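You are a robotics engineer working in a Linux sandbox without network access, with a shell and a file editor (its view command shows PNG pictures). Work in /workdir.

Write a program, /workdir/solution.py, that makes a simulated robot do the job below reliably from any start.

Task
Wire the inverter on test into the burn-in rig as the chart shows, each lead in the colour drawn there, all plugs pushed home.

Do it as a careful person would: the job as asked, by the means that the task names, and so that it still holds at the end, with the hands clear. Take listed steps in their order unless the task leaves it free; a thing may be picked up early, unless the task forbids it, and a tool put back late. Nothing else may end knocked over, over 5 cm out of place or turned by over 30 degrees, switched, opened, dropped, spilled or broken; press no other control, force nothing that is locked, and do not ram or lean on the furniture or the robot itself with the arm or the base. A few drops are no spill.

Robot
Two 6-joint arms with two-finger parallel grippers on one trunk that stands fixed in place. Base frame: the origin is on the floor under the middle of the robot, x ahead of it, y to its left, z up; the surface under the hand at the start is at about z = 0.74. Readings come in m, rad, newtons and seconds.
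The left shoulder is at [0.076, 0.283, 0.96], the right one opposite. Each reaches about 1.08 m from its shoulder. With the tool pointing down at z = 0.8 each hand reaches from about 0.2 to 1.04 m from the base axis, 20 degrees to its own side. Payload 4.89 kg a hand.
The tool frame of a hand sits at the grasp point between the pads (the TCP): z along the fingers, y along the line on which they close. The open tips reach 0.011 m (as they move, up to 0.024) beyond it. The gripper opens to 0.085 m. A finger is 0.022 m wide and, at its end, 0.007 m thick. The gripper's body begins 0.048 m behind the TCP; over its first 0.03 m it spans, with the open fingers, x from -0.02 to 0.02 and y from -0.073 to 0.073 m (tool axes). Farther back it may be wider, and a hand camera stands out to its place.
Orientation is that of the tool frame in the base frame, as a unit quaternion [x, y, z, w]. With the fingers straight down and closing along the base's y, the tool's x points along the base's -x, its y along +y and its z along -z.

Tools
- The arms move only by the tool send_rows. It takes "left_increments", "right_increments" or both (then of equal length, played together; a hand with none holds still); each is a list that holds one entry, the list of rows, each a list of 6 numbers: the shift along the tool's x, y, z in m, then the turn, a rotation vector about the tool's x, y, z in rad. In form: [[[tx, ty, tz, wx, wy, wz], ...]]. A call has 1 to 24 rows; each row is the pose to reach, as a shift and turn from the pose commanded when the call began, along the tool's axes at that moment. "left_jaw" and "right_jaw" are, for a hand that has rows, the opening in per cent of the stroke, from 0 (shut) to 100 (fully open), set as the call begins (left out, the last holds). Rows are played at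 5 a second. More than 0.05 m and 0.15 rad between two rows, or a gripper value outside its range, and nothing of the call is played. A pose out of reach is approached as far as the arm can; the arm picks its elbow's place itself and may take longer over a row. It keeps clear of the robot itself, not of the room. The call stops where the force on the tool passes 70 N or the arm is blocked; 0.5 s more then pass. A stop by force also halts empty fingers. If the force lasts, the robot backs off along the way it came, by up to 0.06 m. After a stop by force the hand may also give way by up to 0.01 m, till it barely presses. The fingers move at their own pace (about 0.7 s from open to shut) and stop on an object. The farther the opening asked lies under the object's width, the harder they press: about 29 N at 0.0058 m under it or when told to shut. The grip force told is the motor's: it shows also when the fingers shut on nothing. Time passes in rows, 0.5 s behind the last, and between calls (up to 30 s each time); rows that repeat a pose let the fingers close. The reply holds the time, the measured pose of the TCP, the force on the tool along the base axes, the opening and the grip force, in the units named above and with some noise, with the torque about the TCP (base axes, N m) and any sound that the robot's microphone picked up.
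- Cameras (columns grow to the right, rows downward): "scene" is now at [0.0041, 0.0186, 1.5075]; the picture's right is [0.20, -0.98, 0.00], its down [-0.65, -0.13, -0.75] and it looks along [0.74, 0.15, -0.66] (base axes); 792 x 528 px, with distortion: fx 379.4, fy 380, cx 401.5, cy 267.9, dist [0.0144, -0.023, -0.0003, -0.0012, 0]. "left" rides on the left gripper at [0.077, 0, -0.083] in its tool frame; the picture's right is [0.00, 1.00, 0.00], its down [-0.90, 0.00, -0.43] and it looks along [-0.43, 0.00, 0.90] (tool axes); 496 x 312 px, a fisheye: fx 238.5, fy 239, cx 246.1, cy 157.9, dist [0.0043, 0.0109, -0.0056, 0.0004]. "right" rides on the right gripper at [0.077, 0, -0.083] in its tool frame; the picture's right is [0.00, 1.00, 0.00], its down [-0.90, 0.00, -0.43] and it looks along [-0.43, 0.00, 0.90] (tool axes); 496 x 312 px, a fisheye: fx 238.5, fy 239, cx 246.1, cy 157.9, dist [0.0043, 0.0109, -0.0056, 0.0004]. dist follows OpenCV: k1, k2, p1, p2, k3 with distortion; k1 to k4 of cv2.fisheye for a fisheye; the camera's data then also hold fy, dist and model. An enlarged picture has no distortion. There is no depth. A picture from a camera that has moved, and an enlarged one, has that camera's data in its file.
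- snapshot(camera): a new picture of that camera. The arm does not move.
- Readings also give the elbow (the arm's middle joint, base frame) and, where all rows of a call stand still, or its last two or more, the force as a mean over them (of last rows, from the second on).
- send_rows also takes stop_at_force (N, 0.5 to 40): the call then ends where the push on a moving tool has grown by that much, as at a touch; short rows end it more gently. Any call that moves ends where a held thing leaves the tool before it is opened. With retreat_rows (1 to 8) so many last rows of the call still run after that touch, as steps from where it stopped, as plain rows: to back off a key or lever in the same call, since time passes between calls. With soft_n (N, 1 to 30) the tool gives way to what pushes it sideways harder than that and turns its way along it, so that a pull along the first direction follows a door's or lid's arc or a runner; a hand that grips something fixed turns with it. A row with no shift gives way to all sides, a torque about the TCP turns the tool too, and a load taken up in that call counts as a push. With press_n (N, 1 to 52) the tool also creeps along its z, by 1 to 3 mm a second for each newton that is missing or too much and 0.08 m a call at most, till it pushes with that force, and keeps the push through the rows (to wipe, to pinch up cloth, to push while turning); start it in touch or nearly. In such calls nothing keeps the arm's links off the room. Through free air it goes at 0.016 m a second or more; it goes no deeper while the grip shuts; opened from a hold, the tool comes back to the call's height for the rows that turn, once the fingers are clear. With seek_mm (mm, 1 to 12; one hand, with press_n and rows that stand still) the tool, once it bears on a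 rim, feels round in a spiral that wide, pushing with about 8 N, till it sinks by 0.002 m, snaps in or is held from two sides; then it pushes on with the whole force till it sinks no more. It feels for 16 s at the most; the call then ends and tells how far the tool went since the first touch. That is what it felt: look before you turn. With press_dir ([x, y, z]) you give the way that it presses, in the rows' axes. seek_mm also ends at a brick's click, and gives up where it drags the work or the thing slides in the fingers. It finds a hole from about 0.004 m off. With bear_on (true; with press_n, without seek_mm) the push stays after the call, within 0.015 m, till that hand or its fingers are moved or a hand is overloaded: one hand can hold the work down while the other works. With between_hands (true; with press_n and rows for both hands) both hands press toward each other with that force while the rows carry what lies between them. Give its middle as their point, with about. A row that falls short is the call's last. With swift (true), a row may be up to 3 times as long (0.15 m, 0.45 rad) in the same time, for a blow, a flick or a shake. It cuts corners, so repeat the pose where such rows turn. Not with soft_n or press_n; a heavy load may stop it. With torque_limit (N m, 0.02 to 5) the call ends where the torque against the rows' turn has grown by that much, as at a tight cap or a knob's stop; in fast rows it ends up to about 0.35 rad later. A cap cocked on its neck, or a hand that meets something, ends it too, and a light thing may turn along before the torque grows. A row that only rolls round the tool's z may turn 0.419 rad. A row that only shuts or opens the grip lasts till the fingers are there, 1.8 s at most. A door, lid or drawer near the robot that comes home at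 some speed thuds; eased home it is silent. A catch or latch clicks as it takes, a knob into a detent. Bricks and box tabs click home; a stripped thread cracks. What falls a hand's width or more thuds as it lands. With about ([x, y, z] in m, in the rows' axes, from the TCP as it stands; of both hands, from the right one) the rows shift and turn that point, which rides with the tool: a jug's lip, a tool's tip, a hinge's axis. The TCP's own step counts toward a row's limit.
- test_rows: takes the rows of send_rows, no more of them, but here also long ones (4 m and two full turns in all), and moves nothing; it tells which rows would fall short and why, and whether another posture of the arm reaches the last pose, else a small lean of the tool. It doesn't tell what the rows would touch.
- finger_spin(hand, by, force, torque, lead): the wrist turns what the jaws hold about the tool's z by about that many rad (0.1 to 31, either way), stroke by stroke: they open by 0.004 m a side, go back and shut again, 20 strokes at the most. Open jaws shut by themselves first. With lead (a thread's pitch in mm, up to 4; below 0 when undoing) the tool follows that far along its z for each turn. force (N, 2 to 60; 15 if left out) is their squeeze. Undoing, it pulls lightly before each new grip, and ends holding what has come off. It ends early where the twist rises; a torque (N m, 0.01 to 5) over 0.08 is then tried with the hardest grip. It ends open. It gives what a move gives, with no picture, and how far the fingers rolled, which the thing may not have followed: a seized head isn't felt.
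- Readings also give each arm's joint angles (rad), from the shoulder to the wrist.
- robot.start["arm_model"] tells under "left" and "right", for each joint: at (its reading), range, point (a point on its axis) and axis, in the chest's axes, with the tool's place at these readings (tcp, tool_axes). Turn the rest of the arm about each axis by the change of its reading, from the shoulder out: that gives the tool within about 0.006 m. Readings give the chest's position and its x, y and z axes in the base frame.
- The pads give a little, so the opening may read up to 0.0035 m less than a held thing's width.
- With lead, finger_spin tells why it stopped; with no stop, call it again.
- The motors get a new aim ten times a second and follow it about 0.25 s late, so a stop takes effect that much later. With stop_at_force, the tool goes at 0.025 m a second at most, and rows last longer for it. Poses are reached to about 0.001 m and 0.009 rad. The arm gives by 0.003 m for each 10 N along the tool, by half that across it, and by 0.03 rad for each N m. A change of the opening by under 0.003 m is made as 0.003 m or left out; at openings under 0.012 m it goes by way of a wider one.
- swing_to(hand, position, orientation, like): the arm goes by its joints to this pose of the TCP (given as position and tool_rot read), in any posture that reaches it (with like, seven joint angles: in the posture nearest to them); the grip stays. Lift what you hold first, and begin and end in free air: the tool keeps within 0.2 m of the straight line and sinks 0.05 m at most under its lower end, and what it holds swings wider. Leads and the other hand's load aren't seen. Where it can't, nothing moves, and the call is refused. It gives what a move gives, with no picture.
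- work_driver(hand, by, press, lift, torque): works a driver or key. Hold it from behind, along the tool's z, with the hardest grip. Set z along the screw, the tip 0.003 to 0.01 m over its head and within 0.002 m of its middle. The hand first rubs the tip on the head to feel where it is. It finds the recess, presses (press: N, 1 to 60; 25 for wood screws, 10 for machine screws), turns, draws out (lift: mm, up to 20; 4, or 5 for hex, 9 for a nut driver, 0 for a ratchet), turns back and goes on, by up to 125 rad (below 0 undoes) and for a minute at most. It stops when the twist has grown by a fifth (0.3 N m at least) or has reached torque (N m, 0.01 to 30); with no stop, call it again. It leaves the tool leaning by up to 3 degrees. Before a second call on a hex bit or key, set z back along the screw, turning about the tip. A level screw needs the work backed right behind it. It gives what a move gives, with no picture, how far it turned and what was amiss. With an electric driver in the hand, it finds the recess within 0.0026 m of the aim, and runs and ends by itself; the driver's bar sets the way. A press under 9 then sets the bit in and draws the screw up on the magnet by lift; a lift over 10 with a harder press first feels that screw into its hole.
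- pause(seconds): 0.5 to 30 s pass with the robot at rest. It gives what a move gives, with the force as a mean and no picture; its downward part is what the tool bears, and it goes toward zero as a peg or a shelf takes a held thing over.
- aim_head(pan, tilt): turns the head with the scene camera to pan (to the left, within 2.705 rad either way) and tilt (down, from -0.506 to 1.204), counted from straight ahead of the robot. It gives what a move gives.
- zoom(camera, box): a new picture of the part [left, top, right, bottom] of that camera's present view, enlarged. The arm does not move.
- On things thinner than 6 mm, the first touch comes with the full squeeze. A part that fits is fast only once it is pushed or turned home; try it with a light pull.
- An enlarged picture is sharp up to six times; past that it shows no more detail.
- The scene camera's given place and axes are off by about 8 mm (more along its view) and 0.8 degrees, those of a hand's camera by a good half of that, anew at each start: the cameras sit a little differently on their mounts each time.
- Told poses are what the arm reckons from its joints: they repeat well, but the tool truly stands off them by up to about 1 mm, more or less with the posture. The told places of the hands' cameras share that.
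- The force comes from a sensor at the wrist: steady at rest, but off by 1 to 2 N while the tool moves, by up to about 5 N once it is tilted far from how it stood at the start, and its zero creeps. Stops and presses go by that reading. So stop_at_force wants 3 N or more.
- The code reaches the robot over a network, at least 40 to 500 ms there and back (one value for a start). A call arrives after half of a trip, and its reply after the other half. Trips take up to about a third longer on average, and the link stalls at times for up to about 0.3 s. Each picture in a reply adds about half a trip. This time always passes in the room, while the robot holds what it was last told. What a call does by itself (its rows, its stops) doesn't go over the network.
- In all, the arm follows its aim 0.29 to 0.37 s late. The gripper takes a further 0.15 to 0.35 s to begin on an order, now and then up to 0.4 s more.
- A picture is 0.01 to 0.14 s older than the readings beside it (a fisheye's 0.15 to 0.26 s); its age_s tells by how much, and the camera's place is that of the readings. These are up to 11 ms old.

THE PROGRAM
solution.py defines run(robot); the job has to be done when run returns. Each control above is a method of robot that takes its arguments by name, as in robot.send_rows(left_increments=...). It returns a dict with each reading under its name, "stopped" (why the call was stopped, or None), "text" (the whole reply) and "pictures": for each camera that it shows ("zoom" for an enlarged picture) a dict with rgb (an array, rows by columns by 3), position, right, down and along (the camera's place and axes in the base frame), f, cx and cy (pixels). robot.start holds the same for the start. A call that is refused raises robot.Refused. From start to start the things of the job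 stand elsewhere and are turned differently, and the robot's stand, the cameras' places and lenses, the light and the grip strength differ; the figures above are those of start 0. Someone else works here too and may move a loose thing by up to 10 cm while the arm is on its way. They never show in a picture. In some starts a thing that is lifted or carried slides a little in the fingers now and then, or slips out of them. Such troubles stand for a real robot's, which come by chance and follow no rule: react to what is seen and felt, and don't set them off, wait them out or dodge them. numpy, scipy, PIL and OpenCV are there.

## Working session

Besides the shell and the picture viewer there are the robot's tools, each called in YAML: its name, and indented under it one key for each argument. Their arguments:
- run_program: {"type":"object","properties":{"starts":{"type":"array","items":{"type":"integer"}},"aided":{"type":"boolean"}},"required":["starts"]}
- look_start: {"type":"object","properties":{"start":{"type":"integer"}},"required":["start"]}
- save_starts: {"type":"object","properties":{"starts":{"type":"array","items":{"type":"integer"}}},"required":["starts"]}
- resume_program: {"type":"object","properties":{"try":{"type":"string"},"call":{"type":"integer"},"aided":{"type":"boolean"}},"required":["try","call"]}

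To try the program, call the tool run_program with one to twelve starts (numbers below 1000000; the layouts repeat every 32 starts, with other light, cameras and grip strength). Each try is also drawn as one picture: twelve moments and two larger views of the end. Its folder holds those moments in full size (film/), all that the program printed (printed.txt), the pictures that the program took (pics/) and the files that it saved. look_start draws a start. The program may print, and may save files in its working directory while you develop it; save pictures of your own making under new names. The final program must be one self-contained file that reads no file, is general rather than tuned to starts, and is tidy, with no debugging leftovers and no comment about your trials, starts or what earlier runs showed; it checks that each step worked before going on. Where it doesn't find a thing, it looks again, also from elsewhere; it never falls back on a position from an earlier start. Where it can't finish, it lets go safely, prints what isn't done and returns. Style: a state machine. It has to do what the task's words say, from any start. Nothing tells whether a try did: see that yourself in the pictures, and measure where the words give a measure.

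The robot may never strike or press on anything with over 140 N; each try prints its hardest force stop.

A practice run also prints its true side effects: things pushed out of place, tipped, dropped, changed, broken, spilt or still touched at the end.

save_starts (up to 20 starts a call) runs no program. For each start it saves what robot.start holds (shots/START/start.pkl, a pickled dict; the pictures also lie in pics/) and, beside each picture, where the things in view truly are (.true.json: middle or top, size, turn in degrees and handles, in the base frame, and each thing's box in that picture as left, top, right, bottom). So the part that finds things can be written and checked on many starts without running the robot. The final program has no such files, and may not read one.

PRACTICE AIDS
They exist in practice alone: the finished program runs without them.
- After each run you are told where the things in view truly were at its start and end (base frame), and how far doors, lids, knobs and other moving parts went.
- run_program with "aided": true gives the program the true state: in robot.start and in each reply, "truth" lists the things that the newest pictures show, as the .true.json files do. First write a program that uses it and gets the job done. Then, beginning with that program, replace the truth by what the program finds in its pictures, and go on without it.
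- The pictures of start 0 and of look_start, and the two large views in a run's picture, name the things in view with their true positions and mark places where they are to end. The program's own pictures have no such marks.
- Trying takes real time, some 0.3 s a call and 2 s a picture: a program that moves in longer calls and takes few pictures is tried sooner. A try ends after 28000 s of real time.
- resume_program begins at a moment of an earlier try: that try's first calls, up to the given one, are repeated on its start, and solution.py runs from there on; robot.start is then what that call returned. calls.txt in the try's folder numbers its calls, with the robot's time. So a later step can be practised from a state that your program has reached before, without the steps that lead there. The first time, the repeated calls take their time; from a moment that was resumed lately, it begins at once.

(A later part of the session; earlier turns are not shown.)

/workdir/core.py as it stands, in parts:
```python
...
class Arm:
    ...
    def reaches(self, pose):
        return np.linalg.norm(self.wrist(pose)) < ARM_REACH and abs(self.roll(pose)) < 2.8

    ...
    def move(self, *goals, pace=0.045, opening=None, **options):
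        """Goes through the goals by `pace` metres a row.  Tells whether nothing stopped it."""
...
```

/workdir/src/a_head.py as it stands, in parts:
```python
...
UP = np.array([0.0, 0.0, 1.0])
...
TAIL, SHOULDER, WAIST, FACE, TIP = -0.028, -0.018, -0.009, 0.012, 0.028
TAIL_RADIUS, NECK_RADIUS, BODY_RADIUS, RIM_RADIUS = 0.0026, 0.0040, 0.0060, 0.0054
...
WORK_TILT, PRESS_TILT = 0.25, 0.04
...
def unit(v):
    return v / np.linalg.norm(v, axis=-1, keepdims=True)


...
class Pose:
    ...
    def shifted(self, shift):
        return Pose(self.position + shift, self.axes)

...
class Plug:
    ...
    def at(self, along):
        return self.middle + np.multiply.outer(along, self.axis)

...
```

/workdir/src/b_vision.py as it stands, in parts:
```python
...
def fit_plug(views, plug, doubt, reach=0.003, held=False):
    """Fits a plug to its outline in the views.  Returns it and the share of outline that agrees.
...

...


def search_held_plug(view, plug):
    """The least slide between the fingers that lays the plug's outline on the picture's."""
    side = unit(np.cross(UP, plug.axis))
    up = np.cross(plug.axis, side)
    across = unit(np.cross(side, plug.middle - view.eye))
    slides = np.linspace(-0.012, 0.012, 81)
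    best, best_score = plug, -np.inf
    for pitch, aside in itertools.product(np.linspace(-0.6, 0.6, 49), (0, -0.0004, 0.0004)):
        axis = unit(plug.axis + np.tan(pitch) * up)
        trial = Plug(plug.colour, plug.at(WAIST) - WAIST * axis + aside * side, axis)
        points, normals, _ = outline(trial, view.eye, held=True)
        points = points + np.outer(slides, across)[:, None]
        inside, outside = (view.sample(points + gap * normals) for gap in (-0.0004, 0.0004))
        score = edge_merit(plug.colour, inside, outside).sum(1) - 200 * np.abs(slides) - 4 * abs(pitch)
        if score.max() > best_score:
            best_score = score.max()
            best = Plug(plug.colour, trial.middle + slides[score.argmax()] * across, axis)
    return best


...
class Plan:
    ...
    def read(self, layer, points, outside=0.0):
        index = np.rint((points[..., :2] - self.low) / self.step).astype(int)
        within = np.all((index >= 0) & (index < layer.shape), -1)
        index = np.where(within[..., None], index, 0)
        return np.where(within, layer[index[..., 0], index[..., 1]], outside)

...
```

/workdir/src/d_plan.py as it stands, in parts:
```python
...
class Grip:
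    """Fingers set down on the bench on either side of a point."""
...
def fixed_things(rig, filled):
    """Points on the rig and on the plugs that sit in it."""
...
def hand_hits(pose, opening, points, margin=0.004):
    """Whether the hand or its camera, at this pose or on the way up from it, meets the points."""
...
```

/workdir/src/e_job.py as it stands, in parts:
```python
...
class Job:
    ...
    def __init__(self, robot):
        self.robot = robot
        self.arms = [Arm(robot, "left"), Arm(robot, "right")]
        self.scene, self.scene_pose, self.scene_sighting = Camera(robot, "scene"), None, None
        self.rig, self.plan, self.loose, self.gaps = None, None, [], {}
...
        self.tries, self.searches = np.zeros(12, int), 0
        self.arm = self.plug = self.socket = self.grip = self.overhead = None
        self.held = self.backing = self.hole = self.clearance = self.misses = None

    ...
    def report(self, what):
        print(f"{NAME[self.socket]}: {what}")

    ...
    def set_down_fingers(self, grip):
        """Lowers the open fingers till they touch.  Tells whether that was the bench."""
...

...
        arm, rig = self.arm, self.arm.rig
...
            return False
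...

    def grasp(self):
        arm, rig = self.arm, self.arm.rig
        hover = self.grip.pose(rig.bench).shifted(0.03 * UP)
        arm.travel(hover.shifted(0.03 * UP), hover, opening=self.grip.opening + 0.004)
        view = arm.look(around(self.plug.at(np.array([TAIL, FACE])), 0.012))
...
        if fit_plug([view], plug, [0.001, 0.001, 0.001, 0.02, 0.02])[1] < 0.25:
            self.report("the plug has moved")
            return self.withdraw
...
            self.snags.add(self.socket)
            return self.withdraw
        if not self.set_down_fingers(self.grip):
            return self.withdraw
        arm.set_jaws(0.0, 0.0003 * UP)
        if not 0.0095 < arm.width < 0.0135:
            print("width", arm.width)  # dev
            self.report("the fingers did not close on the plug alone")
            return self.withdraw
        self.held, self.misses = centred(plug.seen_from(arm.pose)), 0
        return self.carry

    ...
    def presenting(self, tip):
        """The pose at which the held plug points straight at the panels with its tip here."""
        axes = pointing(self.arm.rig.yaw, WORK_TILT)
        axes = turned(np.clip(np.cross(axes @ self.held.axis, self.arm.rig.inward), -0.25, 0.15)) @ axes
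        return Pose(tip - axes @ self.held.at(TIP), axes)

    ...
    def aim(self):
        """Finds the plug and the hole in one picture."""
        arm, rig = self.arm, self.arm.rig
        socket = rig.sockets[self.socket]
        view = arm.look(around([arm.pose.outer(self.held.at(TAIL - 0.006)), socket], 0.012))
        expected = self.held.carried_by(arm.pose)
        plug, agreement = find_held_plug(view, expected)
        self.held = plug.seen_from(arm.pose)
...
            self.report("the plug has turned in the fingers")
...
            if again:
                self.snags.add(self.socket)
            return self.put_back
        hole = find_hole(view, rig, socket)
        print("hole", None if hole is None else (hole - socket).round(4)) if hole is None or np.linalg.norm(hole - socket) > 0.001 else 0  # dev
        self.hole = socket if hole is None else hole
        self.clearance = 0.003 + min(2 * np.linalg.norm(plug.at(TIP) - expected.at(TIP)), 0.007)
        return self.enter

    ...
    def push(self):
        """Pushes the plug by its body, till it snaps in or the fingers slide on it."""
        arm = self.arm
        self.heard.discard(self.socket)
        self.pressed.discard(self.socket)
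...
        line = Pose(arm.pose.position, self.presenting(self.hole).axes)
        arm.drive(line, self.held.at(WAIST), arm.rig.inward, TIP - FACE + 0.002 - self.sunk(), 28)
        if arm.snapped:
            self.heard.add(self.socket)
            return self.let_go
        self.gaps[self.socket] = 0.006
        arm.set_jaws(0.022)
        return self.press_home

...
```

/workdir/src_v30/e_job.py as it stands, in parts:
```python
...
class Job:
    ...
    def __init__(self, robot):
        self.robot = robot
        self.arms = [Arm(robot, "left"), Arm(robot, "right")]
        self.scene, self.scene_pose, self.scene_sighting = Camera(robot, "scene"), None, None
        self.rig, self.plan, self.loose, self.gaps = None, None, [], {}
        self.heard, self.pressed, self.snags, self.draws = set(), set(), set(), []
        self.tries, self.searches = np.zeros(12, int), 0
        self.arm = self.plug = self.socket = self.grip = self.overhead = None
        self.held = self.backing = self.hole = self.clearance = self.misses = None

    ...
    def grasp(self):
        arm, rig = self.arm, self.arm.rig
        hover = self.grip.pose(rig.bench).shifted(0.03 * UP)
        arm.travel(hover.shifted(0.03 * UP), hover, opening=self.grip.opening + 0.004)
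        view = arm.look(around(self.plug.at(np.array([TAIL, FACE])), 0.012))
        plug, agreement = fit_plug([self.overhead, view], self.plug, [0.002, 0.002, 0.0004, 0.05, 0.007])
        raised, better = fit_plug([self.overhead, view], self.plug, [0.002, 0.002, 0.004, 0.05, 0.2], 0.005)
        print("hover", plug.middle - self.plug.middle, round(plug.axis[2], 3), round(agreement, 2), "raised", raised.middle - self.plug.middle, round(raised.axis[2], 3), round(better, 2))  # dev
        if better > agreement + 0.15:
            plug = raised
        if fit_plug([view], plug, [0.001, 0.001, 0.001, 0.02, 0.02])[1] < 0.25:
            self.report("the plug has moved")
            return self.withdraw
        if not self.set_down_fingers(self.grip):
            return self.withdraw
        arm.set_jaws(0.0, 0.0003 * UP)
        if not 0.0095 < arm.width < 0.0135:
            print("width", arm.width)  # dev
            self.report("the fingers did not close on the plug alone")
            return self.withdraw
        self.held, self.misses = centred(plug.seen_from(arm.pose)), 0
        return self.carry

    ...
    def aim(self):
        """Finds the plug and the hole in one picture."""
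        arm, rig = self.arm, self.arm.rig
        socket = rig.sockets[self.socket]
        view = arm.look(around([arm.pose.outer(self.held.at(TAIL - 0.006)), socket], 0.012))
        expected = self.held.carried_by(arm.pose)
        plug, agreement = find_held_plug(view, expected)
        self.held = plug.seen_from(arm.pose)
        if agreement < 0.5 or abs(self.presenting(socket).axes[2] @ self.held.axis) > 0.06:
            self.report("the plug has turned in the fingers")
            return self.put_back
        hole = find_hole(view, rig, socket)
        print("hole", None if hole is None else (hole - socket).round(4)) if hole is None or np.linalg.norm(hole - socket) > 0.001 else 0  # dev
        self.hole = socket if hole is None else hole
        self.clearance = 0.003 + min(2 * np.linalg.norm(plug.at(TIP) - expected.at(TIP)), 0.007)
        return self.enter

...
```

```bash
cd /workdir && python - <<'EOF'
def sub(f,a,b,n=1):
    s=open('src/'+f).read(); assert s.count(a)==n,(f,a,s.count(a)); open('src/'+f,'w').write(s.replace(a,b))
s=open('src/b_vision.py').read()
a=s.index('def find_lying_plug'); b=s.index('def search_held_plug')
s=s[:a]+'''def find_lying_plug(views, plug, propped):
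    """The plug as two views show it.  `propped` tells that its cable may well be holding its tail up."""
    fits = [fit_plug(views, plug, [0.002, 0.002, 0.0004, 0.05, 0.007])]
    for pitch in (0, -0.15, -0.3, -0.45, -0.6) if propped else (0,):
        start = Plug(plug.colour, plug.middle - 0.013 * pitch * UP, unit(plug.axis + np.tan(pitch) * UP))
        raised, agreement = fit_plug(views, start, [0.002, 0.002, 0.004, 0.05, 0.2], 0.005)
        fits.append((raised, agreement - (0.05 if propped else 0.15)))
    print("lying", [(round(p.pitch, 2), round(1e3 * (p.middle - plug.middle)[2], 1), round(a, 2)) for p, a in fits])  # dev
    return max(fits, key=lambda fit: fit[1])[0]


'''+s[b:]
open('src/b_vision.py','w').write(s)
s=open('src/e_job.py').read()
a=s.index('        plug, agreement = fit_plug([self.overhead, view]'); b=s.index('        if not self.set_down_fingers(self.grip):')
s=s[:a]+'''        plug = find_lying_plug([self.overhead, view], self.plug, self.plug.colour in self.fumbled)
        if fit_plug([view], plug, [0.001, 0.001, 0.001, 0.02, 0.02])[1] < 0.25:
            self.report("the plug has moved")
            return self.withdraw
        if plug.pitch < -0.12 and not self.lean_with(plug):
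            self.report("no room to grip the plug as it stands")
            self.snags.add(self.socket)
            return self.withdraw
'''+s[b:]
s=s.replace('''    def grasp(self):
''','''    def lean_with(self, plug):
        """Leans the grip as far as the plug's tail is raised.  Tells whether the hand has room for that."""
        arm, rig = self.arm, self.arm.rig
        point = self.grip.point + plug.at(WAIST) - self.plug.at(WAIST)
        self.grip = Grip(point, self.grip.yaw, WORK_TILT + plug.pitch, self.grip.opening)
        pose = self.grip.pose(point[2] - BODY_RADIUS)
        if not arm.reaches(pose) or hand_hits(pose, self.grip.opening, fixed_things(rig, self.filled)):
            return False
        return arm.move(pose.shifted(0.025 * UP), pace=0.015)

    def grasp(self):
''')
open('src/e_job.py','w').write(s)
sub('e_job.py','''        if agreement < 0.5 or abs(self.presenting(socket).axes[2] @ self.held.axis) > 0.06:
            self.report("the plug has turned in the fingers")
''','''        again = plug.colour in self.fumbled
        askew = abs(self.presenting(socket).axes[2] @ self.held.axis) > 0.06
        if askew or agreement < (0.5 if again else 0.63):
            self.report("the plug has turned in the fingers")
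            self.fumbled.add(plug.colour)
            if again:
                self.snags.add(self.socket)
''')
sub('e_job.py','''        self.pressed.discard(self.socket)
        line = Pose(''','''        self.pressed.discard(self.socket)
        self.fumbled.discard(self.held.colour)
        line = Pose(''')
sub('e_job.py','''        self.heard, self.pressed, self.snags, self.draws = set(), set(), set(), []
''','''        self.heard, self.pressed = set(), set()  # sockets whose plugs snapped in; were pressed in silence
        self.snags = set()                       # sockets whose plugs are first to be drawn elsewhere
        self.fumbled = set()                     # colours whose last plug sat askew in the fingers
        self.draws = []                          # where a plug lay and where its cable was drawn
''')
EOF
grep -n "\.pose(" src/*.py; sed -n '/^class Grip/,/def clutter/p' src/d_plan.py
```

```text
src/d_plan.py:82:        if cost < least and not hand_hits(grip.pose(plan.rig.bench), opening, fixed):
src/d_plan.py:97:            pose = grip.pose(plan.rig.bench)
src/d_plan.py:143:        poses = [end.pose(rig.bench) for end in (grip, goal)]
src/e_job.py:171:        poses = [Grip(plug.middle, plug.yaw, WORK_TILT, 0).pose(self.rig.bench) for plug in plugs]
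src/e_job.py:203:        if cost > bearable or self.socket in self.snags or not arm.reaches(self.grip.pose(rig.bench)):
src/e_job.py:210:        arm, pose = self.arm, grip.pose(self.arm.rig.bench)
src/e_job.py:248:        start, goal = (grip.pose(rig.bench) for grip in shift)
src/e_job.py:264:        pose = self.grip.pose(point[2] - BODY_RADIUS)
src/e_job.py:271:        hover = self.grip.pose(rig.bench).shifted(0.03 * UP)
src/e_job.py:395:        pose = Grip(behind, rig.yaw, PRESS_TILT, 0.022).pose(behind[2] - BODY_RADIUS - 0.004)
src/e_job.py:423:        pose = Grip(plug.at(WAIST), rig.yaw, WORK_TILT, 0.022).pose(plug.middle[2] - BODY_RADIUS)
src/e_job.py:441:        pose = self.grip.pose(rig.bench)
class Grip:
    """Fingers set down on the bench on either side of a point."""
    point: np.ndarray
    yaw: float
    tilt: float
    opening: float

    def pose(self, bench):
        axes = pointing(self.yaw, self.tilt)
        height = bench + FINGER_REACH * np.cos(self.tilt) + FINGER_HALF_WIDTH * abs(np.sin(self.tilt))
        return Pose(self.point + axes[:, 2] * (height - self.point[2]) / axes[2, 2], axes)

    def clutter(self, plan, colour, radius, aside=0.0):
```

```bash
cd /workdir && wc -l src/* && cat src/d_plan.py
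```

```text
  166 src/a_head.py
  485 src/b_vision.py
  172 src/c_robot.py
  257 src/d_plan.py
  485 src/e_job.py
   50 src/z_dev.py
 1615 total


# ---------------------------------------------------------------- grips

@dataclass
class Grip:
    """Fingers set down on the bench on either side of a point."""
    point: np.ndarray
    yaw: float
    tilt: float
    opening: float

    def pose(self, bench):
        axes = pointing(self.yaw, self.tilt)
        height = bench + FINGER_REACH * np.cos(self.tilt) + FINGER_HALF_WIDTH * abs(np.sin(self.tilt))
        return Pose(self.point + axes[:, 2] * (height - self.point[2]) / axes[2, 2], axes)

    def clutter(self, plan, colour, radius, aside=0.0):
        """Square millimetres of leads under the fingers and, counted twice, between them.

        Left out are the thing to be gripped, which has this colour and radius and lies
        `aside` off the middle, and its shadow, which may look black.
        """
        outer = self.opening / 2 + FINGER_THICKNESS + 0.001
        along = np.linspace(-1, 1, 25) * (FINGER_HALF_WIDTH + 0.001)
        across = np.arange(-outer, outer + 0.0005, 0.001)
        points = plan.flattened(self.point + along[:, None, None] * heading(self.yaw)
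                                + across[:, None] * heading(self.yaw + np.pi / 2))
        off = np.abs(across - aside) - radius
        shares = {name: plan.read(layer, points) for name, layer in plan.shares.items()}
        shares["black"] = shares["black"] * (off < -0.0008)
        foreign = sum(shares.values()) - shares[colour]
        return np.sum(np.where(off < 0.0018, 2 * (foreign > 0.6), plan.read(plan.taken, points, 1.0) > 0.6))


def fixed_things(rig, filled):
    """Points on the rig and on the plugs that sit in it."""
    lefts = np.arange(-RIG_HALF_WIDTH, RIG_HALF_WIDTH, 0.01)
    section = [(0, height) for height in np.arange(0, RIG_HEIGHT, 0.01)]
    section += [(depth, RIG_HEIGHT) for depth in np.arange(0, 0.1, 0.02)]
    points = [rig.on_bench(depth, lefts[:, None], height) for depth, height in section]
    points += [around(rig.seated(i).at(np.arange(TAIL, FACE, 0.005)), BODY_RADIUS) for i in filled]
    return np.vstack(points)


def hand_hits(pose, opening, points, margin=0.004):
    """Whether the hand or its camera, at this pose or on the way up from it, meets the points."""
    levels = [-0.2, -0.078, -0.048, -0.02, 0.0, FINGER_REACH]
    half_x = [0.045, 0.038, 0.02, 0.015, FINGER_HALF_WIDTH, FINGER_HALF_WIDTH]
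    half_y = [0.045, 0.073, 0.066, *(opening / 2 + np.array([0.03, 0.015, FINGER_THICKNESS]))]
    points = points[np.linalg.norm((points - pose.position)[:, :2], axis=1) < 0.17]
    x, y, z = pose.local(np.vstack([points - rise * UP for rise in (0, 0.02, 0.04, 0.07)])).T
    fingers = ((z < FINGER_REACH + margin) & (np.abs(x) < np.interp(z, levels, half_x) + margin)
               & (np.abs(y) < np.interp(z, levels, half_y) + margin))
    camera = (z < -0.055) & (z > -0.15) & (x > 0) & (x < 0.11) & (np.abs(y) < 0.035)
    return bool(np.any(fingers | camera))


def overlain(plan, plug):
    """For how many millimetres cables lie over a plug's front and pin, where it would lift them."""
    along = np.arange(WAIST + FINGER_HALF_WIDTH, TIP - 0.001, 0.001)
    shares = {name: plan.read(layer, plug.at(along)) for name, layer in plan.shares.items()}
    shares[plug.colour] = shares[plug.colour] * (along > FACE + 0.003)
    return np.sum(sum(shares.values()) > 0.6)


def overhung(plan, plug):
    """Whether a cable shows beside a plug's front or pin, and so may cross above them."""
    beside = np.outer([-0.009, 0.009], heading(plug.yaw + np.pi / 2))
    points = plug.at(np.arange(WAIST, TIP + 0.01, 0.001))[:, None] + beside
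    return np.sum(plan.read(plan.taken, points) > 0.6) > 2


def plug_grip(plan, plug, fixed):
    """The best grip on a plug's body for putting it in, and its cost, which is under 1 if clear."""
    best, least = None, np.inf
    for along, opening, aside in itertools.product(WAIST + np.array([0, 0.0025, -0.0025, 0.005]),
                                                   (0.022, 0.018), (0, -0.0015, 0.0015)):
        grip = Grip(plug.at(along) - aside * heading(plug.yaw + np.pi / 2), plug.yaw, WORK_TILT, opening)
        cost = (grip.clutter(plan, plug.colour, BODY_RADIUS, aside) / 25
                + 40 * abs(along - WAIST) + 25 * (0.022 - opening + abs(aside)))
        if cost < least and not hand_hits(grip.pose(plan.rig.bench), opening, fixed):
            best, least = grip, cost
    return best, least + 0.35 * overlain(plan, plug)


def cable_grips(plan, plug, cable, fixed, arm):
    """Grips on the cable behind a plug: (cost, grip, length of cable up to the grip)."""
    for index in range(2, len(cable) - 4, 2):
        point, length = cable[index], 0.005 * index
        way = (cable[index - 2] - cable[index + 2]) * [1, 1, 0]
        if (plan.read(plan.shares[plug.colour], cable[index - 2:index + 3]).mean() < 0.4
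                or not plan.read(plan.bench, point - 0.015 * plan.rig.inward)):
            continue
        for sense in (1, -1):
            grip = Grip(point, np.arctan2(*(sense * way)[1::-1]), 0.0, 0.018)
            pose = grip.pose(plan.rig.bench)
            if arm.reaches(pose) and not hand_hits(pose, grip.opening, fixed):
                clutter = grip.clutter(plan, plug.colour, CABLE_RADIUS + 0.001)
                yield clutter / 10 + 15 * length + 0.2 * abs(grip.yaw), grip, length


def plan_shift(plan, plug, fixed, arm, socket, anchor, vain):
    """A way to draw a hemmed-in plug by its cable to open bench: (grip, grip at the goal) or None.

    `anchor` is the tail of the lead's other plug, if that is seated.  `vain` are the points
    at which the cable has been drawn without moving the plug.
    """
    rig, cable = plan.rig, plan.trace(plug)[:30]
    body = plug.at(np.linspace(TAIL, TIP - 0.01, 8))
    own = plan.near(plug.at(np.linspace(TAIL, TIP, 30)), 0.009) | plan.near(cable, 0.006)
    room = ndimage.distance_transform_edt(~ndimage.binary_opening((plan.taken > 0.6) & ~own)) * plan.step
    steps = np.arange(-0.15, 0.151, 0.01)
    least = 0.025 + 0.02 * min(len(vain), 3)
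    shifts = np.array([(x, y, 0) for x in steps for y in steps if least < np.hypot(x, y) < 0.16])

    def crowding(points, wide, narrow):
        return ramp(plan.read(room, points).min(1), wide, narrow)

    def brink(points, margin):
        return np.maximum(margin - BENCH_DEPTH - rig.depth(points), 0)

    choices = []
    for cost, grip, length in cable_grips(plan, plug, cable, fixed, arm):
        cost += sum(3 * ramp(np.linalg.norm(grip.point - point), 0.06, 0.02) for point in vain)
        goals = grip.point + shifts
        way = grip.point + np.linspace(0.1, 1, 20)[:, None] * shifts[:, None]
        cost = (cost + 1.5 * crowding(way, 0.016, 0.004) + 5 * np.linalg.norm(shifts, axis=1)
                + 5 * np.linalg.norm(goals - socket, axis=1)
                + 25 * brink(goals, 0.06 + length) + 20 * (brink(goals, 0.03) > 0))
        if anchor is not None:
            cost += 20 * (np.linalg.norm(goals - anchor, axis=1) > CABLE_LENGTH - length - 0.06)
        for yaw in (plug.yaw, *(rig.yaw + np.linspace(-1, 1, 5))):
            turn = wrapped(yaw - plug.yaw)
            laid = goals[:, None] + (body - grip.point) @ turned(turn * UP).T
            behind = goals[:, None] + (cable[:round(length / 0.005)] - grip.point) @ turned(turn * UP).T
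            total = (cost + 8 * crowding(laid, 0.035, 0.012) + crowding(behind, 0.008, 0.002)
                     + 8 * ramp(rig.depth(laid).max(1), -0.08, -0.04) + abs(turn) * (0.3 + 10 * length)
                     + 2 * max(abs(wrapped(yaw - rig.yaw)) - 0.6, 0) + 100 * brink(laid, 0.05).max(1))
            for best in np.argsort(total)[:3]:
                choices.append((total[best], grip, Grip(goals[best], grip.yaw + turn, 0.0, grip.opening)))
    for cost, grip, goal in sorted(choices, key=lambda choice: choice[0]):
        poses = [end.pose(rig.bench) for end in (grip, goal)]
        if (cost < 20 and arm.reaches(poses[1]) and not hand_hits(poses[1], goal.opening, fixed)
                and abs(arm.roll(poses[1]) - arm.roll(poses[0])) < np.pi + 0.3):
            print("shift plan", round(cost, 2), grip, goal)  # dev
            return grip, goal
    return None


def centred(held):
    """A plug in the tool's frame, as the closing fingers centre it."""
    return Plug(held.colour, held.middle * [1, 0, 1], unit(held.axis * [1, 0, 1]))


# ---------------------------------------------------------------- what to do next

def views_of(views, plug):
    """The first of the views that shows the whole plug."""
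    ends = around(plug.at(np.array([TAIL, FACE])), 0.012)[None]
    return [view for view in views if np.isfinite(view.sample(ends)).all()][:1] or views[:1]


def loose_plugs(plan, views, colour):
    """The plugs of this colour on the map, the clearest first."""
    fits = [fit_plug(views_of(views, plug), plug, [0.003, 0.003, 0.0003, 0.1, 0.01])
            for plug in plan.plugs(colour)]
    if len(fits) and min(a for _, a in fits) < 0.7: print("   loose", colour, [(p.middle[:2].round(3), round(np.degrees(p.yaw)), round(a, 2)) for p, a in fits])  # dev
    return [plug for plug, agreement in sorted(fits, key=lambda fit: -fit[1]) if agreement > 0.3]


def standing_out(views, rig, socket):
    """How far the plug in a socket is short of home; None if the socket is empty."""
    home = rig.seated(socket)
    view = views_of(views, home)[0]
    along = np.arange(-0.007, -0.04, -0.0005)

    def strips(plug, *asides):
        across = unit(np.cross(plug.axis, plug.middle - view.eye))
        return view.sample(plug.at(along) + np.outer(asides, across)[:, None])

    limit = 0.75 * np.percentile(paleness(strips(home, -0.02, -0.014, 0.014, 0.02)), 60, axis=0)
    covered = paleness(strips(home, -0.003, 0, 0.003)) < ndimage.grey_closing(limit, 21)
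    if covered[:, along > SHOULDER].mean() < 0.7:
        return None
    fits = []
    for skew in (0, -0.05, 0.05, -0.1, 0.1):
        axis = heading(rig.yaw + skew)
        plug = Plug(home.colour, rig.sockets[socket] - FACE * axis, axis)
        rgb = strips(plug, -0.0047, 0.0047)
        shares = colour_shares(rgb)
        foreign = sum(shares[colour] for colour in COLOURS if colour not in ("black", plug.colour))
        wide = np.all((paleness(rgb) < limit) & (foreign < 0.7), axis=0)
        plug.middle = plug.at(min(along[np.cumsum(wide - 0.5).argmax()] + 0.0205, 0))
        found, agreement = fit_plug([view], plug, [0.002, 0.0005, 0.0002, 0.02, 0.005], 0.002)
        fits.append((agreement - 0.05 * (skew != 0), (home.middle - found.middle) @ home.axis))
    return max(fits)[1]


def leads(plan, loose, filled):
    """Sorts the loose plugs by the lines of the chart: {line: plugs from left to right}."""
    found = {}
    for colour in COLOURS:
        lines = [line for line in CHART if COLOUR[line[0]] == colour and not filled.issuperset(line)]
        lines.sort(key=filled.isdisjoint)
        plugs = sorted((plug for plug in loose if plug.colour == colour), key=lambda plug: -plug.middle[1])
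        if len(lines) == 1:
            found[lines[0]] = plugs
        elif lines:
            ends = [plan.rig.seated(i) for line in lines for i in line if i in filled] + plugs
            links = np.array([plan.links(end, ends) for end in ends]).reshape(len(ends), len(ends))
            print("links", links[np.triu_indices(len(ends), 1)].round(), links.T[np.triu_indices(len(ends), 1)].round())  # dev
            links = np.pad(links + links.T, (0, 4 - len(ends)), constant_values=-30)
            pairing = max((((0, 1), (2, 3)), ((0, 2), (1, 3)), ((0, 3), (1, 2))),
                          key=lambda pairs: sum(links[pair] for pair in pairs))
            for line, pair in zip(lines, pairing):
                found[line] = [plug for plug in plugs if ends.index(plug) in pair]
    return found


def hindrance(rig, line, plugs):
    """How much the finished loop of a line of the chart will be in the way of these plugs."""
    first, second = (rig.seated(i).at(TAIL) for i in line)
    half = np.linalg.norm(second - first) / 2
    sag = np.sqrt(2 * (CABLE_LENGTH / np.pi) ** 2 - half ** 2) - 0.005
    angles = np.linspace(0, np.pi, 40)[:, None]
    loop = (first + second) / 2 + (first - second) / 2 * np.cos(angles) - sag * np.sin(angles) * rig.inward
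    total = 0.0
    for plug in plugs:
        gaps = np.linalg.norm((loop - plug.at(WAIST))[:, :2], axis=1)
        offset = plug.middle - (first + second) / 2
        within = np.hypot(offset @ rig.left / half, min(offset @ rig.inward, 0) / sag) < 1
        total += max(ramp(gaps.min(), 0.045, 0.015), 0.4 * within)
    return total


def moves(plan, loose, filled):
    """The plugs that could go in next: [(cost, plug, socket)].

    A lead that is begun comes first, then the one that leaves the others most room.
    """
    rig, fixed, options = plan.rig, fixed_things(plan.rig, filled), []
    lines = leads(plan, loose, filled)
    harm = {(a, b): hindrance(rig, a, lines[b]) for a, b in itertools.permutations(lines, 2)}
    for line, plugs in lines.items():
        ahead = min(sum(harm[pair] for pair in itertools.combinations((line, *order), 2))
                    for order in itertools.permutations(set(lines) - {line}))
        sockets = [i for i in line if i not in filled]
        pairs = zip(plugs, sockets) if len(plugs) == len(sockets) else itertools.product(plugs, sockets)
        blocked = {plug: min(plug_grip(plan, plug, fixed)[1] / 2, 1) for plug in plugs}
        for plug, socket in pairs:
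            way = rig.sockets[socket] - plug.middle
            crosses = any(0 < (mate.middle - plug.middle)[1] * np.sign(way[1]) < abs(way[1]) + 0.01
                          for mate in plugs)
            options.append((ahead + 0.5 * (blocked[plug] + sum(blocked.values())) + 0.4 * crosses
                            + np.linalg.norm(way) - 4 * (len(sockets) == 1), plug, socket))
    return options
```

```bash
cd /workdir && cat -n src/e_job.py | sed -n 1,330p
```

```text
     1	
     2	
     3	# ---------------------------------------------------------------- the job
     4	
     5	class Job:
     6	    """The state machine.  Each state is a method that returns the next, or None at the end."""
     7	
     8	    def __init__(self, robot):
     9	        self.robot = robot
    10	        self.arms = [Arm(robot, "left"), Arm(robot, "right")]
    11	        self.scene, self.scene_pose, self.scene_sighting = Camera(robot, "scene"), None, None
    12	        self.rig, self.plan, self.loose, self.gaps = None, None, [], {}
    13	        self.heard, self.pressed = set(), set()  # sockets whose plugs snapped in; were pressed in silence
    14	        self.snags = set()                       # sockets whose plugs are first to be drawn elsewhere
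    15	        self.fumbled = set()                     # colours whose last plug sat askew in the fingers
    16	        self.draws = []                          # where a plug lay and where its cable was drawn
    17	        self.tries, self.searches = np.zeros(12, int), 0
    18	        self.arm = self.plug = self.socket = self.grip = self.overhead = None
    19	        self.held = self.backing = self.hole = self.clearance = self.misses = None
    20	
    21	    @property
    22	    def filled(self):
    23	        return set(self.gaps)
    24	
    25	    def run(self):
    26	        state, refusals = self.locate_rig, 0
    27	        while state and refusals < 5:
    28	            try:
    29	                state = state()
    30	            except self.robot.Refused as refusal:
    31	                print(f"The robot refused a call: {refusal}")
    32	                refusals += 1
    33	                state = self.let_go if self.arm and refusals < 4 else self.give_up
    34	
    35	    def report(self, what):
    36	        print(f"{NAME[self.socket]}: {what}")
    37	
    38	    # ---- finding the rig
    39	
    40	    def locate_rig(self):
    41	        for arm in self.arms:
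    42	            arm.park()
    43	        for pan, tilt in ((0.0, 0.72), (0.15, 0.6), (-0.15, 0.85)):
    44	            self.robot.aim_head(pan=pan, tilt=tilt)
    45	            self.scene_pose = camera_pose(self.robot.snapshot(camera="scene")["pictures"]["scene"])
    46	            for distance in (0.83, 0.7, 1.0):
    47	                guess = Rig(np.array([distance, 0.0, BENCH_HEIGHT + SOCKET_HEIGHT]))
    48	                view = self.scene.look(self.scene_pose, around(guess.sockets, 0.15))
    49	                self.scene_sighting = sight(view, guess, 0.12, 0.4)
    50	                if len(self.scene_sighting[1]) >= 6:
    51	                    self.rig, _, _ = adjust([self.scene_sighting], guess, [0.3, 0.3, 0.005, 0.1])
    52	                    return self.calibrate
    53	        print("The rig's sockets were not found.")
    54	        return self.give_up
    55	
    56	    def calibrate(self):
    57	        """Finds how each camera sits on its mount, and with that the rig's exact place."""
    58	        for arm in self.arms:
    59	            if not any(self.calibrate_hand(arm, back) for back in (0.11, 0.14, 0.17)):
    60	                print(f"The {arm.name} hand's camera did not find the sockets.")
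    61	                return self.give_up
    62	            arm.park()
    63	        self.rig = Rig(np.mean([arm.rig.middle for arm in self.arms], 0),
    64	                       np.mean([arm.rig.yaw for arm in self.arms]))
    65	        _, self.scene.fix, _ = adjust([self.scene_sighting], self.rig, [1e-5] * 4)
    66	        return self.survey
    67	
    68	    def calibrate_hand(self, arm, back):
    69	        """Looks at the sockets from several sides, and at the fingertips.  Tells whether all agrees."""
    70	        rig, sightings, doubt = self.rig, [], [0.03, 0.03, 0.005, 0.05]
    71	        for left, height, tilt, yaw in ((0.05, 0.12, 0.4, 0.5), (0.12, 0.10, 0.7, 0.0),
    72	                                        (0.22, 0.15, 0.3, 0.0), (0.30, 0.12, 0.4, -0.5)):
    73	            pose = Pose(rig.on_bench(-back, left * arm.side, height),
    74	                        pointing(rig.yaw + yaw * arm.side, tilt))
    75	            (arm.move if sightings else arm.travel)(pose, opening=STROKE)
    76	            near = rig.on_bench(0, (left + 0.15 * yaw) * arm.side, SOCKET_HEIGHT)
    77	            view = arm.look(around([near + 0.11 * way * rig.left for way in (-1, 1)], 0.04))
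    78	            sightings.append(sight(view, rig, 0.04, 0.06))
    79	        print([len(s[1]) for s in sightings], len(self.scene_sighting[1]))  # dev
    80	        sightings = [sighting for sighting in sightings if sighting[1]]
    81	        if len(sightings) < 3:
    82	            return False
    83	        _, arm.camera.fix, _ = adjust(sightings, rig, doubt)
    84	        spot = rig.on_bench(-0.09 - back, 0.4 * arm.side, 0.15)
    85	        arm.move(Pose(spot, pointing(rig.yaw, -0.1)), opening=0.0)
    86	        arm.set_jaws(0.0)
    87	        mark = arm.pose.outer(FINGERTIP_MARK)
    88	        view = arm.look(around(mark, 0.025))
    89	        print("mark", view.pixels(mark), find_fingertips(view, arm.pose), view.pixel_size(mark), arm.camera.fix, arm.pose.position, Rotation.from_matrix(arm.pose.axes).as_quat().round(5).tolist())  # dev
    90	        if (pixel := find_fingertips(view, arm.pose)) is None:
    91	            return False
    92	        arm.rig, arm.camera.fix, misfit = adjust(sightings, rig, doubt, [(view, mark, pixel)])
    93	        print(arm.rig, arm.camera.fix, misfit)  # dev
    94	        return misfit < 0.8
    95	
    96	    # ---- finding the plugs
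    97	
    98	    def missing(self, colour):
    99	        """How many plugs of this colour are neither in a socket nor found on the bench."""
   100	        return (sum(COLOUR[i] == colour for i in range(12) if i not in self.gaps)
   101	                - sum(plug.colour == colour for plug in self.loose))
   102	
   103	    def gather(self, plan, views):
   104	        """Adds the missing plugs that the map shows.  Tells whether all are found now."""
   105	        for colour in filter(self.missing, COLOURS):
   106	            known = [plug.middle for plug in self.loose]
   107	            known += [plan.flattened(self.rig.seated(i).at(along - gap)) for i, gap in self.gaps.items()
   108	                      if COLOUR[i] == colour for along in np.linspace(TAIL, FACE, 9)]
   109	            new = [plug for plug in loose_plugs(plan, views, colour)
   110	                   if all(np.linalg.norm(plug.middle - point) > 0.01 for point in known)]
   111	            self.loose += new[:self.missing(colour)]
   112	        self.plan.add_pins(self.loose)
   113	        return not any(map(self.missing, COLOURS))
   114	
   115	    def survey(self):
   116	        """Finds which sockets are filled and where the loose plugs lie."""
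   117	        for arm in self.arms:
   118	            arm.park()
   119	        rig = self.rig
   120	        corners = np.array([rig.on_bench(depth, left) for left in (-0.21, 0.21) for depth in (-0.33, 0.1)])
   121	        views = [self.scene.look(self.scene_pose, corners + left * rig.left) for left in (0.0, 0.38, -0.38)]
   122	        self.plan = Plan(views, rig, rig.on_bench(-0.36, -0.6), rig.on_bench(0.05, 0.6), 0.001)
   123	        self.gaps = {i: gap for i in range(12) if (gap := standing_out(views, rig, i)) is not None}
   124	        print("filled", {i: round(1e3 * g, 1) for i, g in self.gaps.items()})  # dev
   125	        self.loose = []
   126	        return self.choose if self.gather(self.plan, views) or self.searches >= PATIENCE else self.search
   127	
   128	    def search(self):
   129	        """Looks for the missing plugs from above, with the hands' cameras."""
   130	        self.searches += 1
   131	        print("Missing: ", [c for c in COLOURS if self.missing(c)])  # dev
   132	        near = np.mean([OFFSET[-1] / 2 - OFFSET[i] for i in range(12) if self.missing(COLOUR[i])])
   133	        for left in sorted((0.36, 0.12, -0.12, -0.36), key=lambda left: abs(left - near)):
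   134	            arm = self.arms[left < 0]
   135	            self.arms[left > 0].park()
   136	            if self.gather(self.map_from_above(arm, left), [self.overhead]):
   137	                break
   138	        for arm in self.arms:
   139	            arm.park()
   140	        return self.choose
   141	
   142	    def map_from_above(self, arm, left):
   143	        """A hand's map of the whole depth of the bench at this place along the rig."""
   144	        spot = arm.rig.on_bench(-BENCH_DEPTH / 2, left)
   145	        self.overhead = arm.look_down(spot - 0.02 * arm.rig.inward + 0.35 * UP, -0.1, around(spot, 0.17))
   146	        return Plan([self.overhead], arm.rig, spot - 0.17, spot + 0.17, 0.001)
   147	
   148	    def choose(self):
   149	        for socket in self.unseated():
   150	            if self.tries[socket] < PATIENCE:
   151	                self.socket, self.arm = socket, self.nearest_arm([self.rig.seated(socket)])
   152	                self.tries[socket] += 1
   153	                jammed = socket in self.pressed - self.heard and self.tries[socket] < PATIENCE - 2
   154	                return self.unplug if jammed else self.reach_back
   155	        options = [option for option in moves(self.plan, self.loose, self.filled)
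   156	                   if self.tries[option[2]] < PATIENCE]
   157	        if not options:
   158	            return self.reel_in if self.unseated() or len(self.filled) < 12 else self.finish
   159	        _, self.plug, self.socket = min(options, key=lambda option: option[0] + 0.5 * self.tries[option[2]])
   160	        self.arm = self.nearest_arm([self.plug, self.rig.seated(self.socket)])
   161	        self.tries[self.socket] += 1
   162	        print("==", self.socket, self.arm.name, self.plug.middle, round(np.degrees(self.plug.yaw)), [(round(o[0], 1), o[2]) for o in options])  # dev
   163	        return self.inspect
   164	
   165	    def unseated(self):
   166	        """The sockets whose plugs stand out or were not heard to snap in."""
   167	        return [i for i, gap in self.gaps.items()
   168	                if i not in self.heard or gap > (PROVEN_GAP if i in self.pressed else HOME_GAP)]
   169	
   170	    def nearest_arm(self, plugs):
   171	        poses = [Grip(plug.middle, plug.yaw, WORK_TILT, 0).pose(self.rig.bench) for plug in plugs]
   172	        return min(self.arms, key=lambda arm: max(np.linalg.norm(arm.wrist(pose)) for pose in poses))
   173	
   174	    # ---- picking a plug up
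   175	
   176	    def find_again(self, plan):
   177	        """Finds the chosen plug in the hand's map.  Tells whether it is still there."""
   178	        off = {plug: np.linalg.norm(plug.middle - self.plug.middle) for plug in plan.plugs(self.plug.colour)}
   179	        if min(off.values(), default=1) > 0.015:
   180	            self.report("the plug is no longer where it was seen")
   181	            return False
   182	        self.loose.remove(self.plug)
   183	        self.plug, _ = fit_plug([self.overhead], min(off, key=off.get), [0.002, 0.002, 0.0002, 0.1, 0.005])
   184	        self.loose.append(self.plug)
   185	        plan.add_pins(self.loose)
   186	        return True
   187	
   188	    def vain_draws(self):
   189	        """The points at which a cable was drawn while the chosen plug lay where it still does."""
   190	        return [point for middle, point in self.draws if np.linalg.norm(middle - self.plug.middle) < 0.012]
   191	
   192	    def inspect(self):
   193	        """Looks at the plug from above, and picks a grip on it."""
   194	        arm, rig, spot = self.arm, self.arm.rig, self.plug.at(WAIST)
   195	        self.overhead = arm.look_down(spot - 0.04 * rig.inward + 0.26 * UP, 0.1, around(spot, 0.06))
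   196	        plan = Plan([self.overhead], rig, spot - 0.055, spot + 0.055, 0.0005)
   197	        if not self.find_again(plan):
   198	            return self.survey
   199	        self.grip, cost = plug_grip(plan, self.plug, fixed_things(rig, self.filled))
   200	        self.backing = 0.03 * overhung(plan, self.plug)
   201	        print("inspect", self.plug.middle, self.grip, round(cost, 2), "backing", self.backing)  # dev
   202	        bearable = 0.7 + 0.3 * self.tries[self.socket] + 2 * len(self.vain_draws())
   203	        if cost > bearable or self.socket in self.snags or not arm.reaches(self.grip.pose(rig.bench)):
   204	            self.snags.discard(self.socket)
   205	            return self.draw_clear
   206	        return self.grasp
   207	
   208	    def set_down_fingers(self, grip):
   209	        """Lowers the open fingers till they touch.  Tells whether that was the bench."""
   210	        arm, pose = self.arm, grip.pose(self.arm.rig.bench)
   211	        arm.move(pose.shifted(0.006 * UP), pose.shifted(-0.004 * UP), pace=[0.005, 0.0013],
   212	                 opening=grip.opening, stop_at_force=4)
   213	        print("touch", arm.pose.position - pose.position, bool(arm.stopped))  # dev
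   214	        if arm.pose.position[2] > pose.position[2] + 0.0055:
   215	            self.report("the fingers came down on something")
   216	            return False
   217	        return True
   218	
   219	    def draw_clear(self):
   220	        """Draws a plug that the fingers cannot get at out into the open, by its cable."""
   221	        self.report("no room to grip the plug, drawing it clear")
   222	        arm = min(self.arms, key=lambda arm: np.linalg.norm(self.plug.middle[:2] - arm.foot))
   223	        if arm is not self.arm:
   224	            self.arm.park()
   225	        self.arm, rig = arm, arm.rig
   226	        plan = self.map_from_above(arm, (self.plug.middle - rig.middle) @ rig.left)
   227	        return self.draw(plan) if self.find_again(plan) else self.survey
   228	
   229	    def reel_in(self):
   230	        """Draws in the cable of a plug that was not found, as when it hangs over the bench's edge."""
   231	        for socket in (MATE[i] for i in self.filled if MATE[i] not in self.filled):
   232	            if self.missing(COLOUR[socket]) and self.tries[socket] < PATIENCE:
   233	                self.socket, self.plug = socket, self.plan.far_end(self.rig.seated(MATE[socket]))
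   234	                self.arm = self.nearest_arm([self.plug])
   235	                self.tries[socket] += 1
   236	                self.report("the plug is not to be seen, drawing its cable in")
   237	                return self.draw(self.plan)
   238	        return self.give_up
   239	
   240	    def draw(self, plan):
   241	        arm, rig, mate = self.arm, self.arm.rig, MATE[self.socket]
   242	        anchor = rig.seated(mate).at(TAIL) if mate in self.filled else None
   243	        shift = plan_shift(plan, self.plug, fixed_things(rig, self.filled), arm,
   244	                           rig.sockets[self.socket], anchor, self.vain_draws())
   245	        self.draws.append((self.plug.middle, shift[0].point if shift else self.plug.middle))
   246	        if shift is None:
   247	            return self.survey
   248	        start, goal = (grip.pose(rig.bench) for grip in shift)
   249	        arm.travel(start.shifted(0.06 * UP), start.shifted(0.03 * UP), opening=shift[0].opening)
   250	        if self.set_down_fingers(shift[0]):
   251	            arm.set_jaws(0.0, 0.0005 * UP)
   252	            print("cable", arm.width)  # dev
   253	            if 0.001 < arm.width < 0.007:
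   254	                arm.move(start.shifted(0.008 * UP), goal.shifted(0.008 * UP), goal.shifted(0.002 * UP),
   255	                         pace=[0.004, 0.01, 0.003], stop_at_force=8)
   256	                print("drawn", arm.pose.position - goal.position, arm.force, arm.width, bool(arm.stopped))  # dev
   257	        return self.withdraw
   258	
   259	    def lean_with(self, plug):
   260	        """Leans the grip as far as the plug's tail is raised.  Tells whether the hand has room for that."""
   261	        arm, rig = self.arm, self.arm.rig
   262	        point = self.grip.point + plug.at(WAIST) - self.plug.at(WAIST)
   263	        self.grip = Grip(point, self.grip.yaw, WORK_TILT + plug.pitch, self.grip.opening)
   264	        pose = self.grip.pose(point[2] - BODY_RADIUS)
   265	        if not arm.reaches(pose) or hand_hits(pose, self.grip.opening, fixed_things(rig, self.filled)):
   266	            return False
   267	        return arm.move(pose.shifted(0.025 * UP), pace=0.015)
   268	
   269	    def grasp(self):
   270	        arm, rig = self.arm, self.arm.rig
   271	        hover = self.grip.pose(rig.bench).shifted(0.03 * UP)
   272	        arm.travel(hover.shifted(0.03 * UP), hover, opening=self.grip.opening + 0.004)
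   273	        view = arm.look(around(self.plug.at(np.array([TAIL, FACE])), 0.012))
   274	        plug = find_lying_plug([self.overhead, view], self.plug, self.plug.colour in self.fumbled)
   275	        if fit_plug([view], plug, [0.001, 0.001, 0.001, 0.02, 0.02])[1] < 0.25:
   276	            self.report("the plug has moved")
   277	            return self.withdraw
   278	        if plug.pitch < -0.12 and not self.lean_with(plug):
   279	            self.report("no room to grip the plug as it stands")
   280	            self.snags.add(self.socket)
   281	            return self.withdraw
   282	        if not self.set_down_fingers(self.grip):
   283	            return self.withdraw
   284	        arm.set_jaws(0.0, 0.0003 * UP)
   285	        if not 0.0095 < arm.width < 0.0135:
   286	            print("width", arm.width)  # dev
   287	            self.report("the fingers did not close on the plug alone")
   288	            return self.withdraw
   289	        self.held, self.misses = centred(plug.seen_from(arm.pose)), 0
   290	        return self.carry
   291	
   292	    # ---- putting it in
   293	
   294	    def presenting(self, tip):
   295	        """The pose at which the held plug points straight at the panels with its tip here."""
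   296	        axes = pointing(self.arm.rig.yaw, WORK_TILT)
   297	        axes = turned(np.clip(np.cross(axes @ self.held.axis, self.arm.rig.inward), -0.25, 0.15)) @ axes
   298	        return Pose(tip - axes @ self.held.at(TIP), axes)
   299	
   300	    def lost_plug(self):
   301	        """The state to go on with if the plug's body has left the fingers, else None."""
   302	        if self.arm.width > 0.009:
   303	            return None
   304	        self.report("the plug slipped out of the fingers")
   305	        return self.put_back if self.arm.width > 0.002 else self.let_go
   306	
   307	    def snagged(self):
   308	        """The state to go on with if a pull stopped the last move, else None."""
   309	        if not self.arm.stopped:
   310	            return None
   311	        self.report("a cable holds the hand back")
   312	        self.snags.add(self.socket)
   313	        return self.put_back
   314	
   315	    def carry(self):
   316	        """Takes the plug to its socket, first backing it out from under a cable if need be."""
   317	        arm, rig = self.arm, self.arm.rig
   318	        socket = rig.sockets[self.socket]
   319	        if self.backing:
   320	            low = arm.pose.shifted(0.005 * UP)
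   321	            arm.move(low, low.shifted(-self.backing * self.plug.axis), pace=0.005, stop_at_force=SNAG_FORCE)
   322	        if not arm.stopped and arm.move(arm.pose.shifted(0.012 * UP), pace=0.006):
   323	            arm.move(arm.pose.shifted(0.055 * UP), self.presenting(socket - 0.045 * rig.inward + 0.03 * UP),
   324	                     self.presenting(socket - 0.02 * rig.inward), pace=0.02, stop_at_force=SNAG_FORCE)
   325	        print("carried", arm.force, arm.width) if np.linalg.norm(arm.force) > 2.5 or arm.width < 0.011 else 0  # dev
   326	        return self.lost_plug() or self.snagged() or self.aim
   327	
   328	    def aim(self):
   329	        """Finds the plug and the hole in one picture."""
   330	        arm, rig = self.arm, self.arm.rig
```

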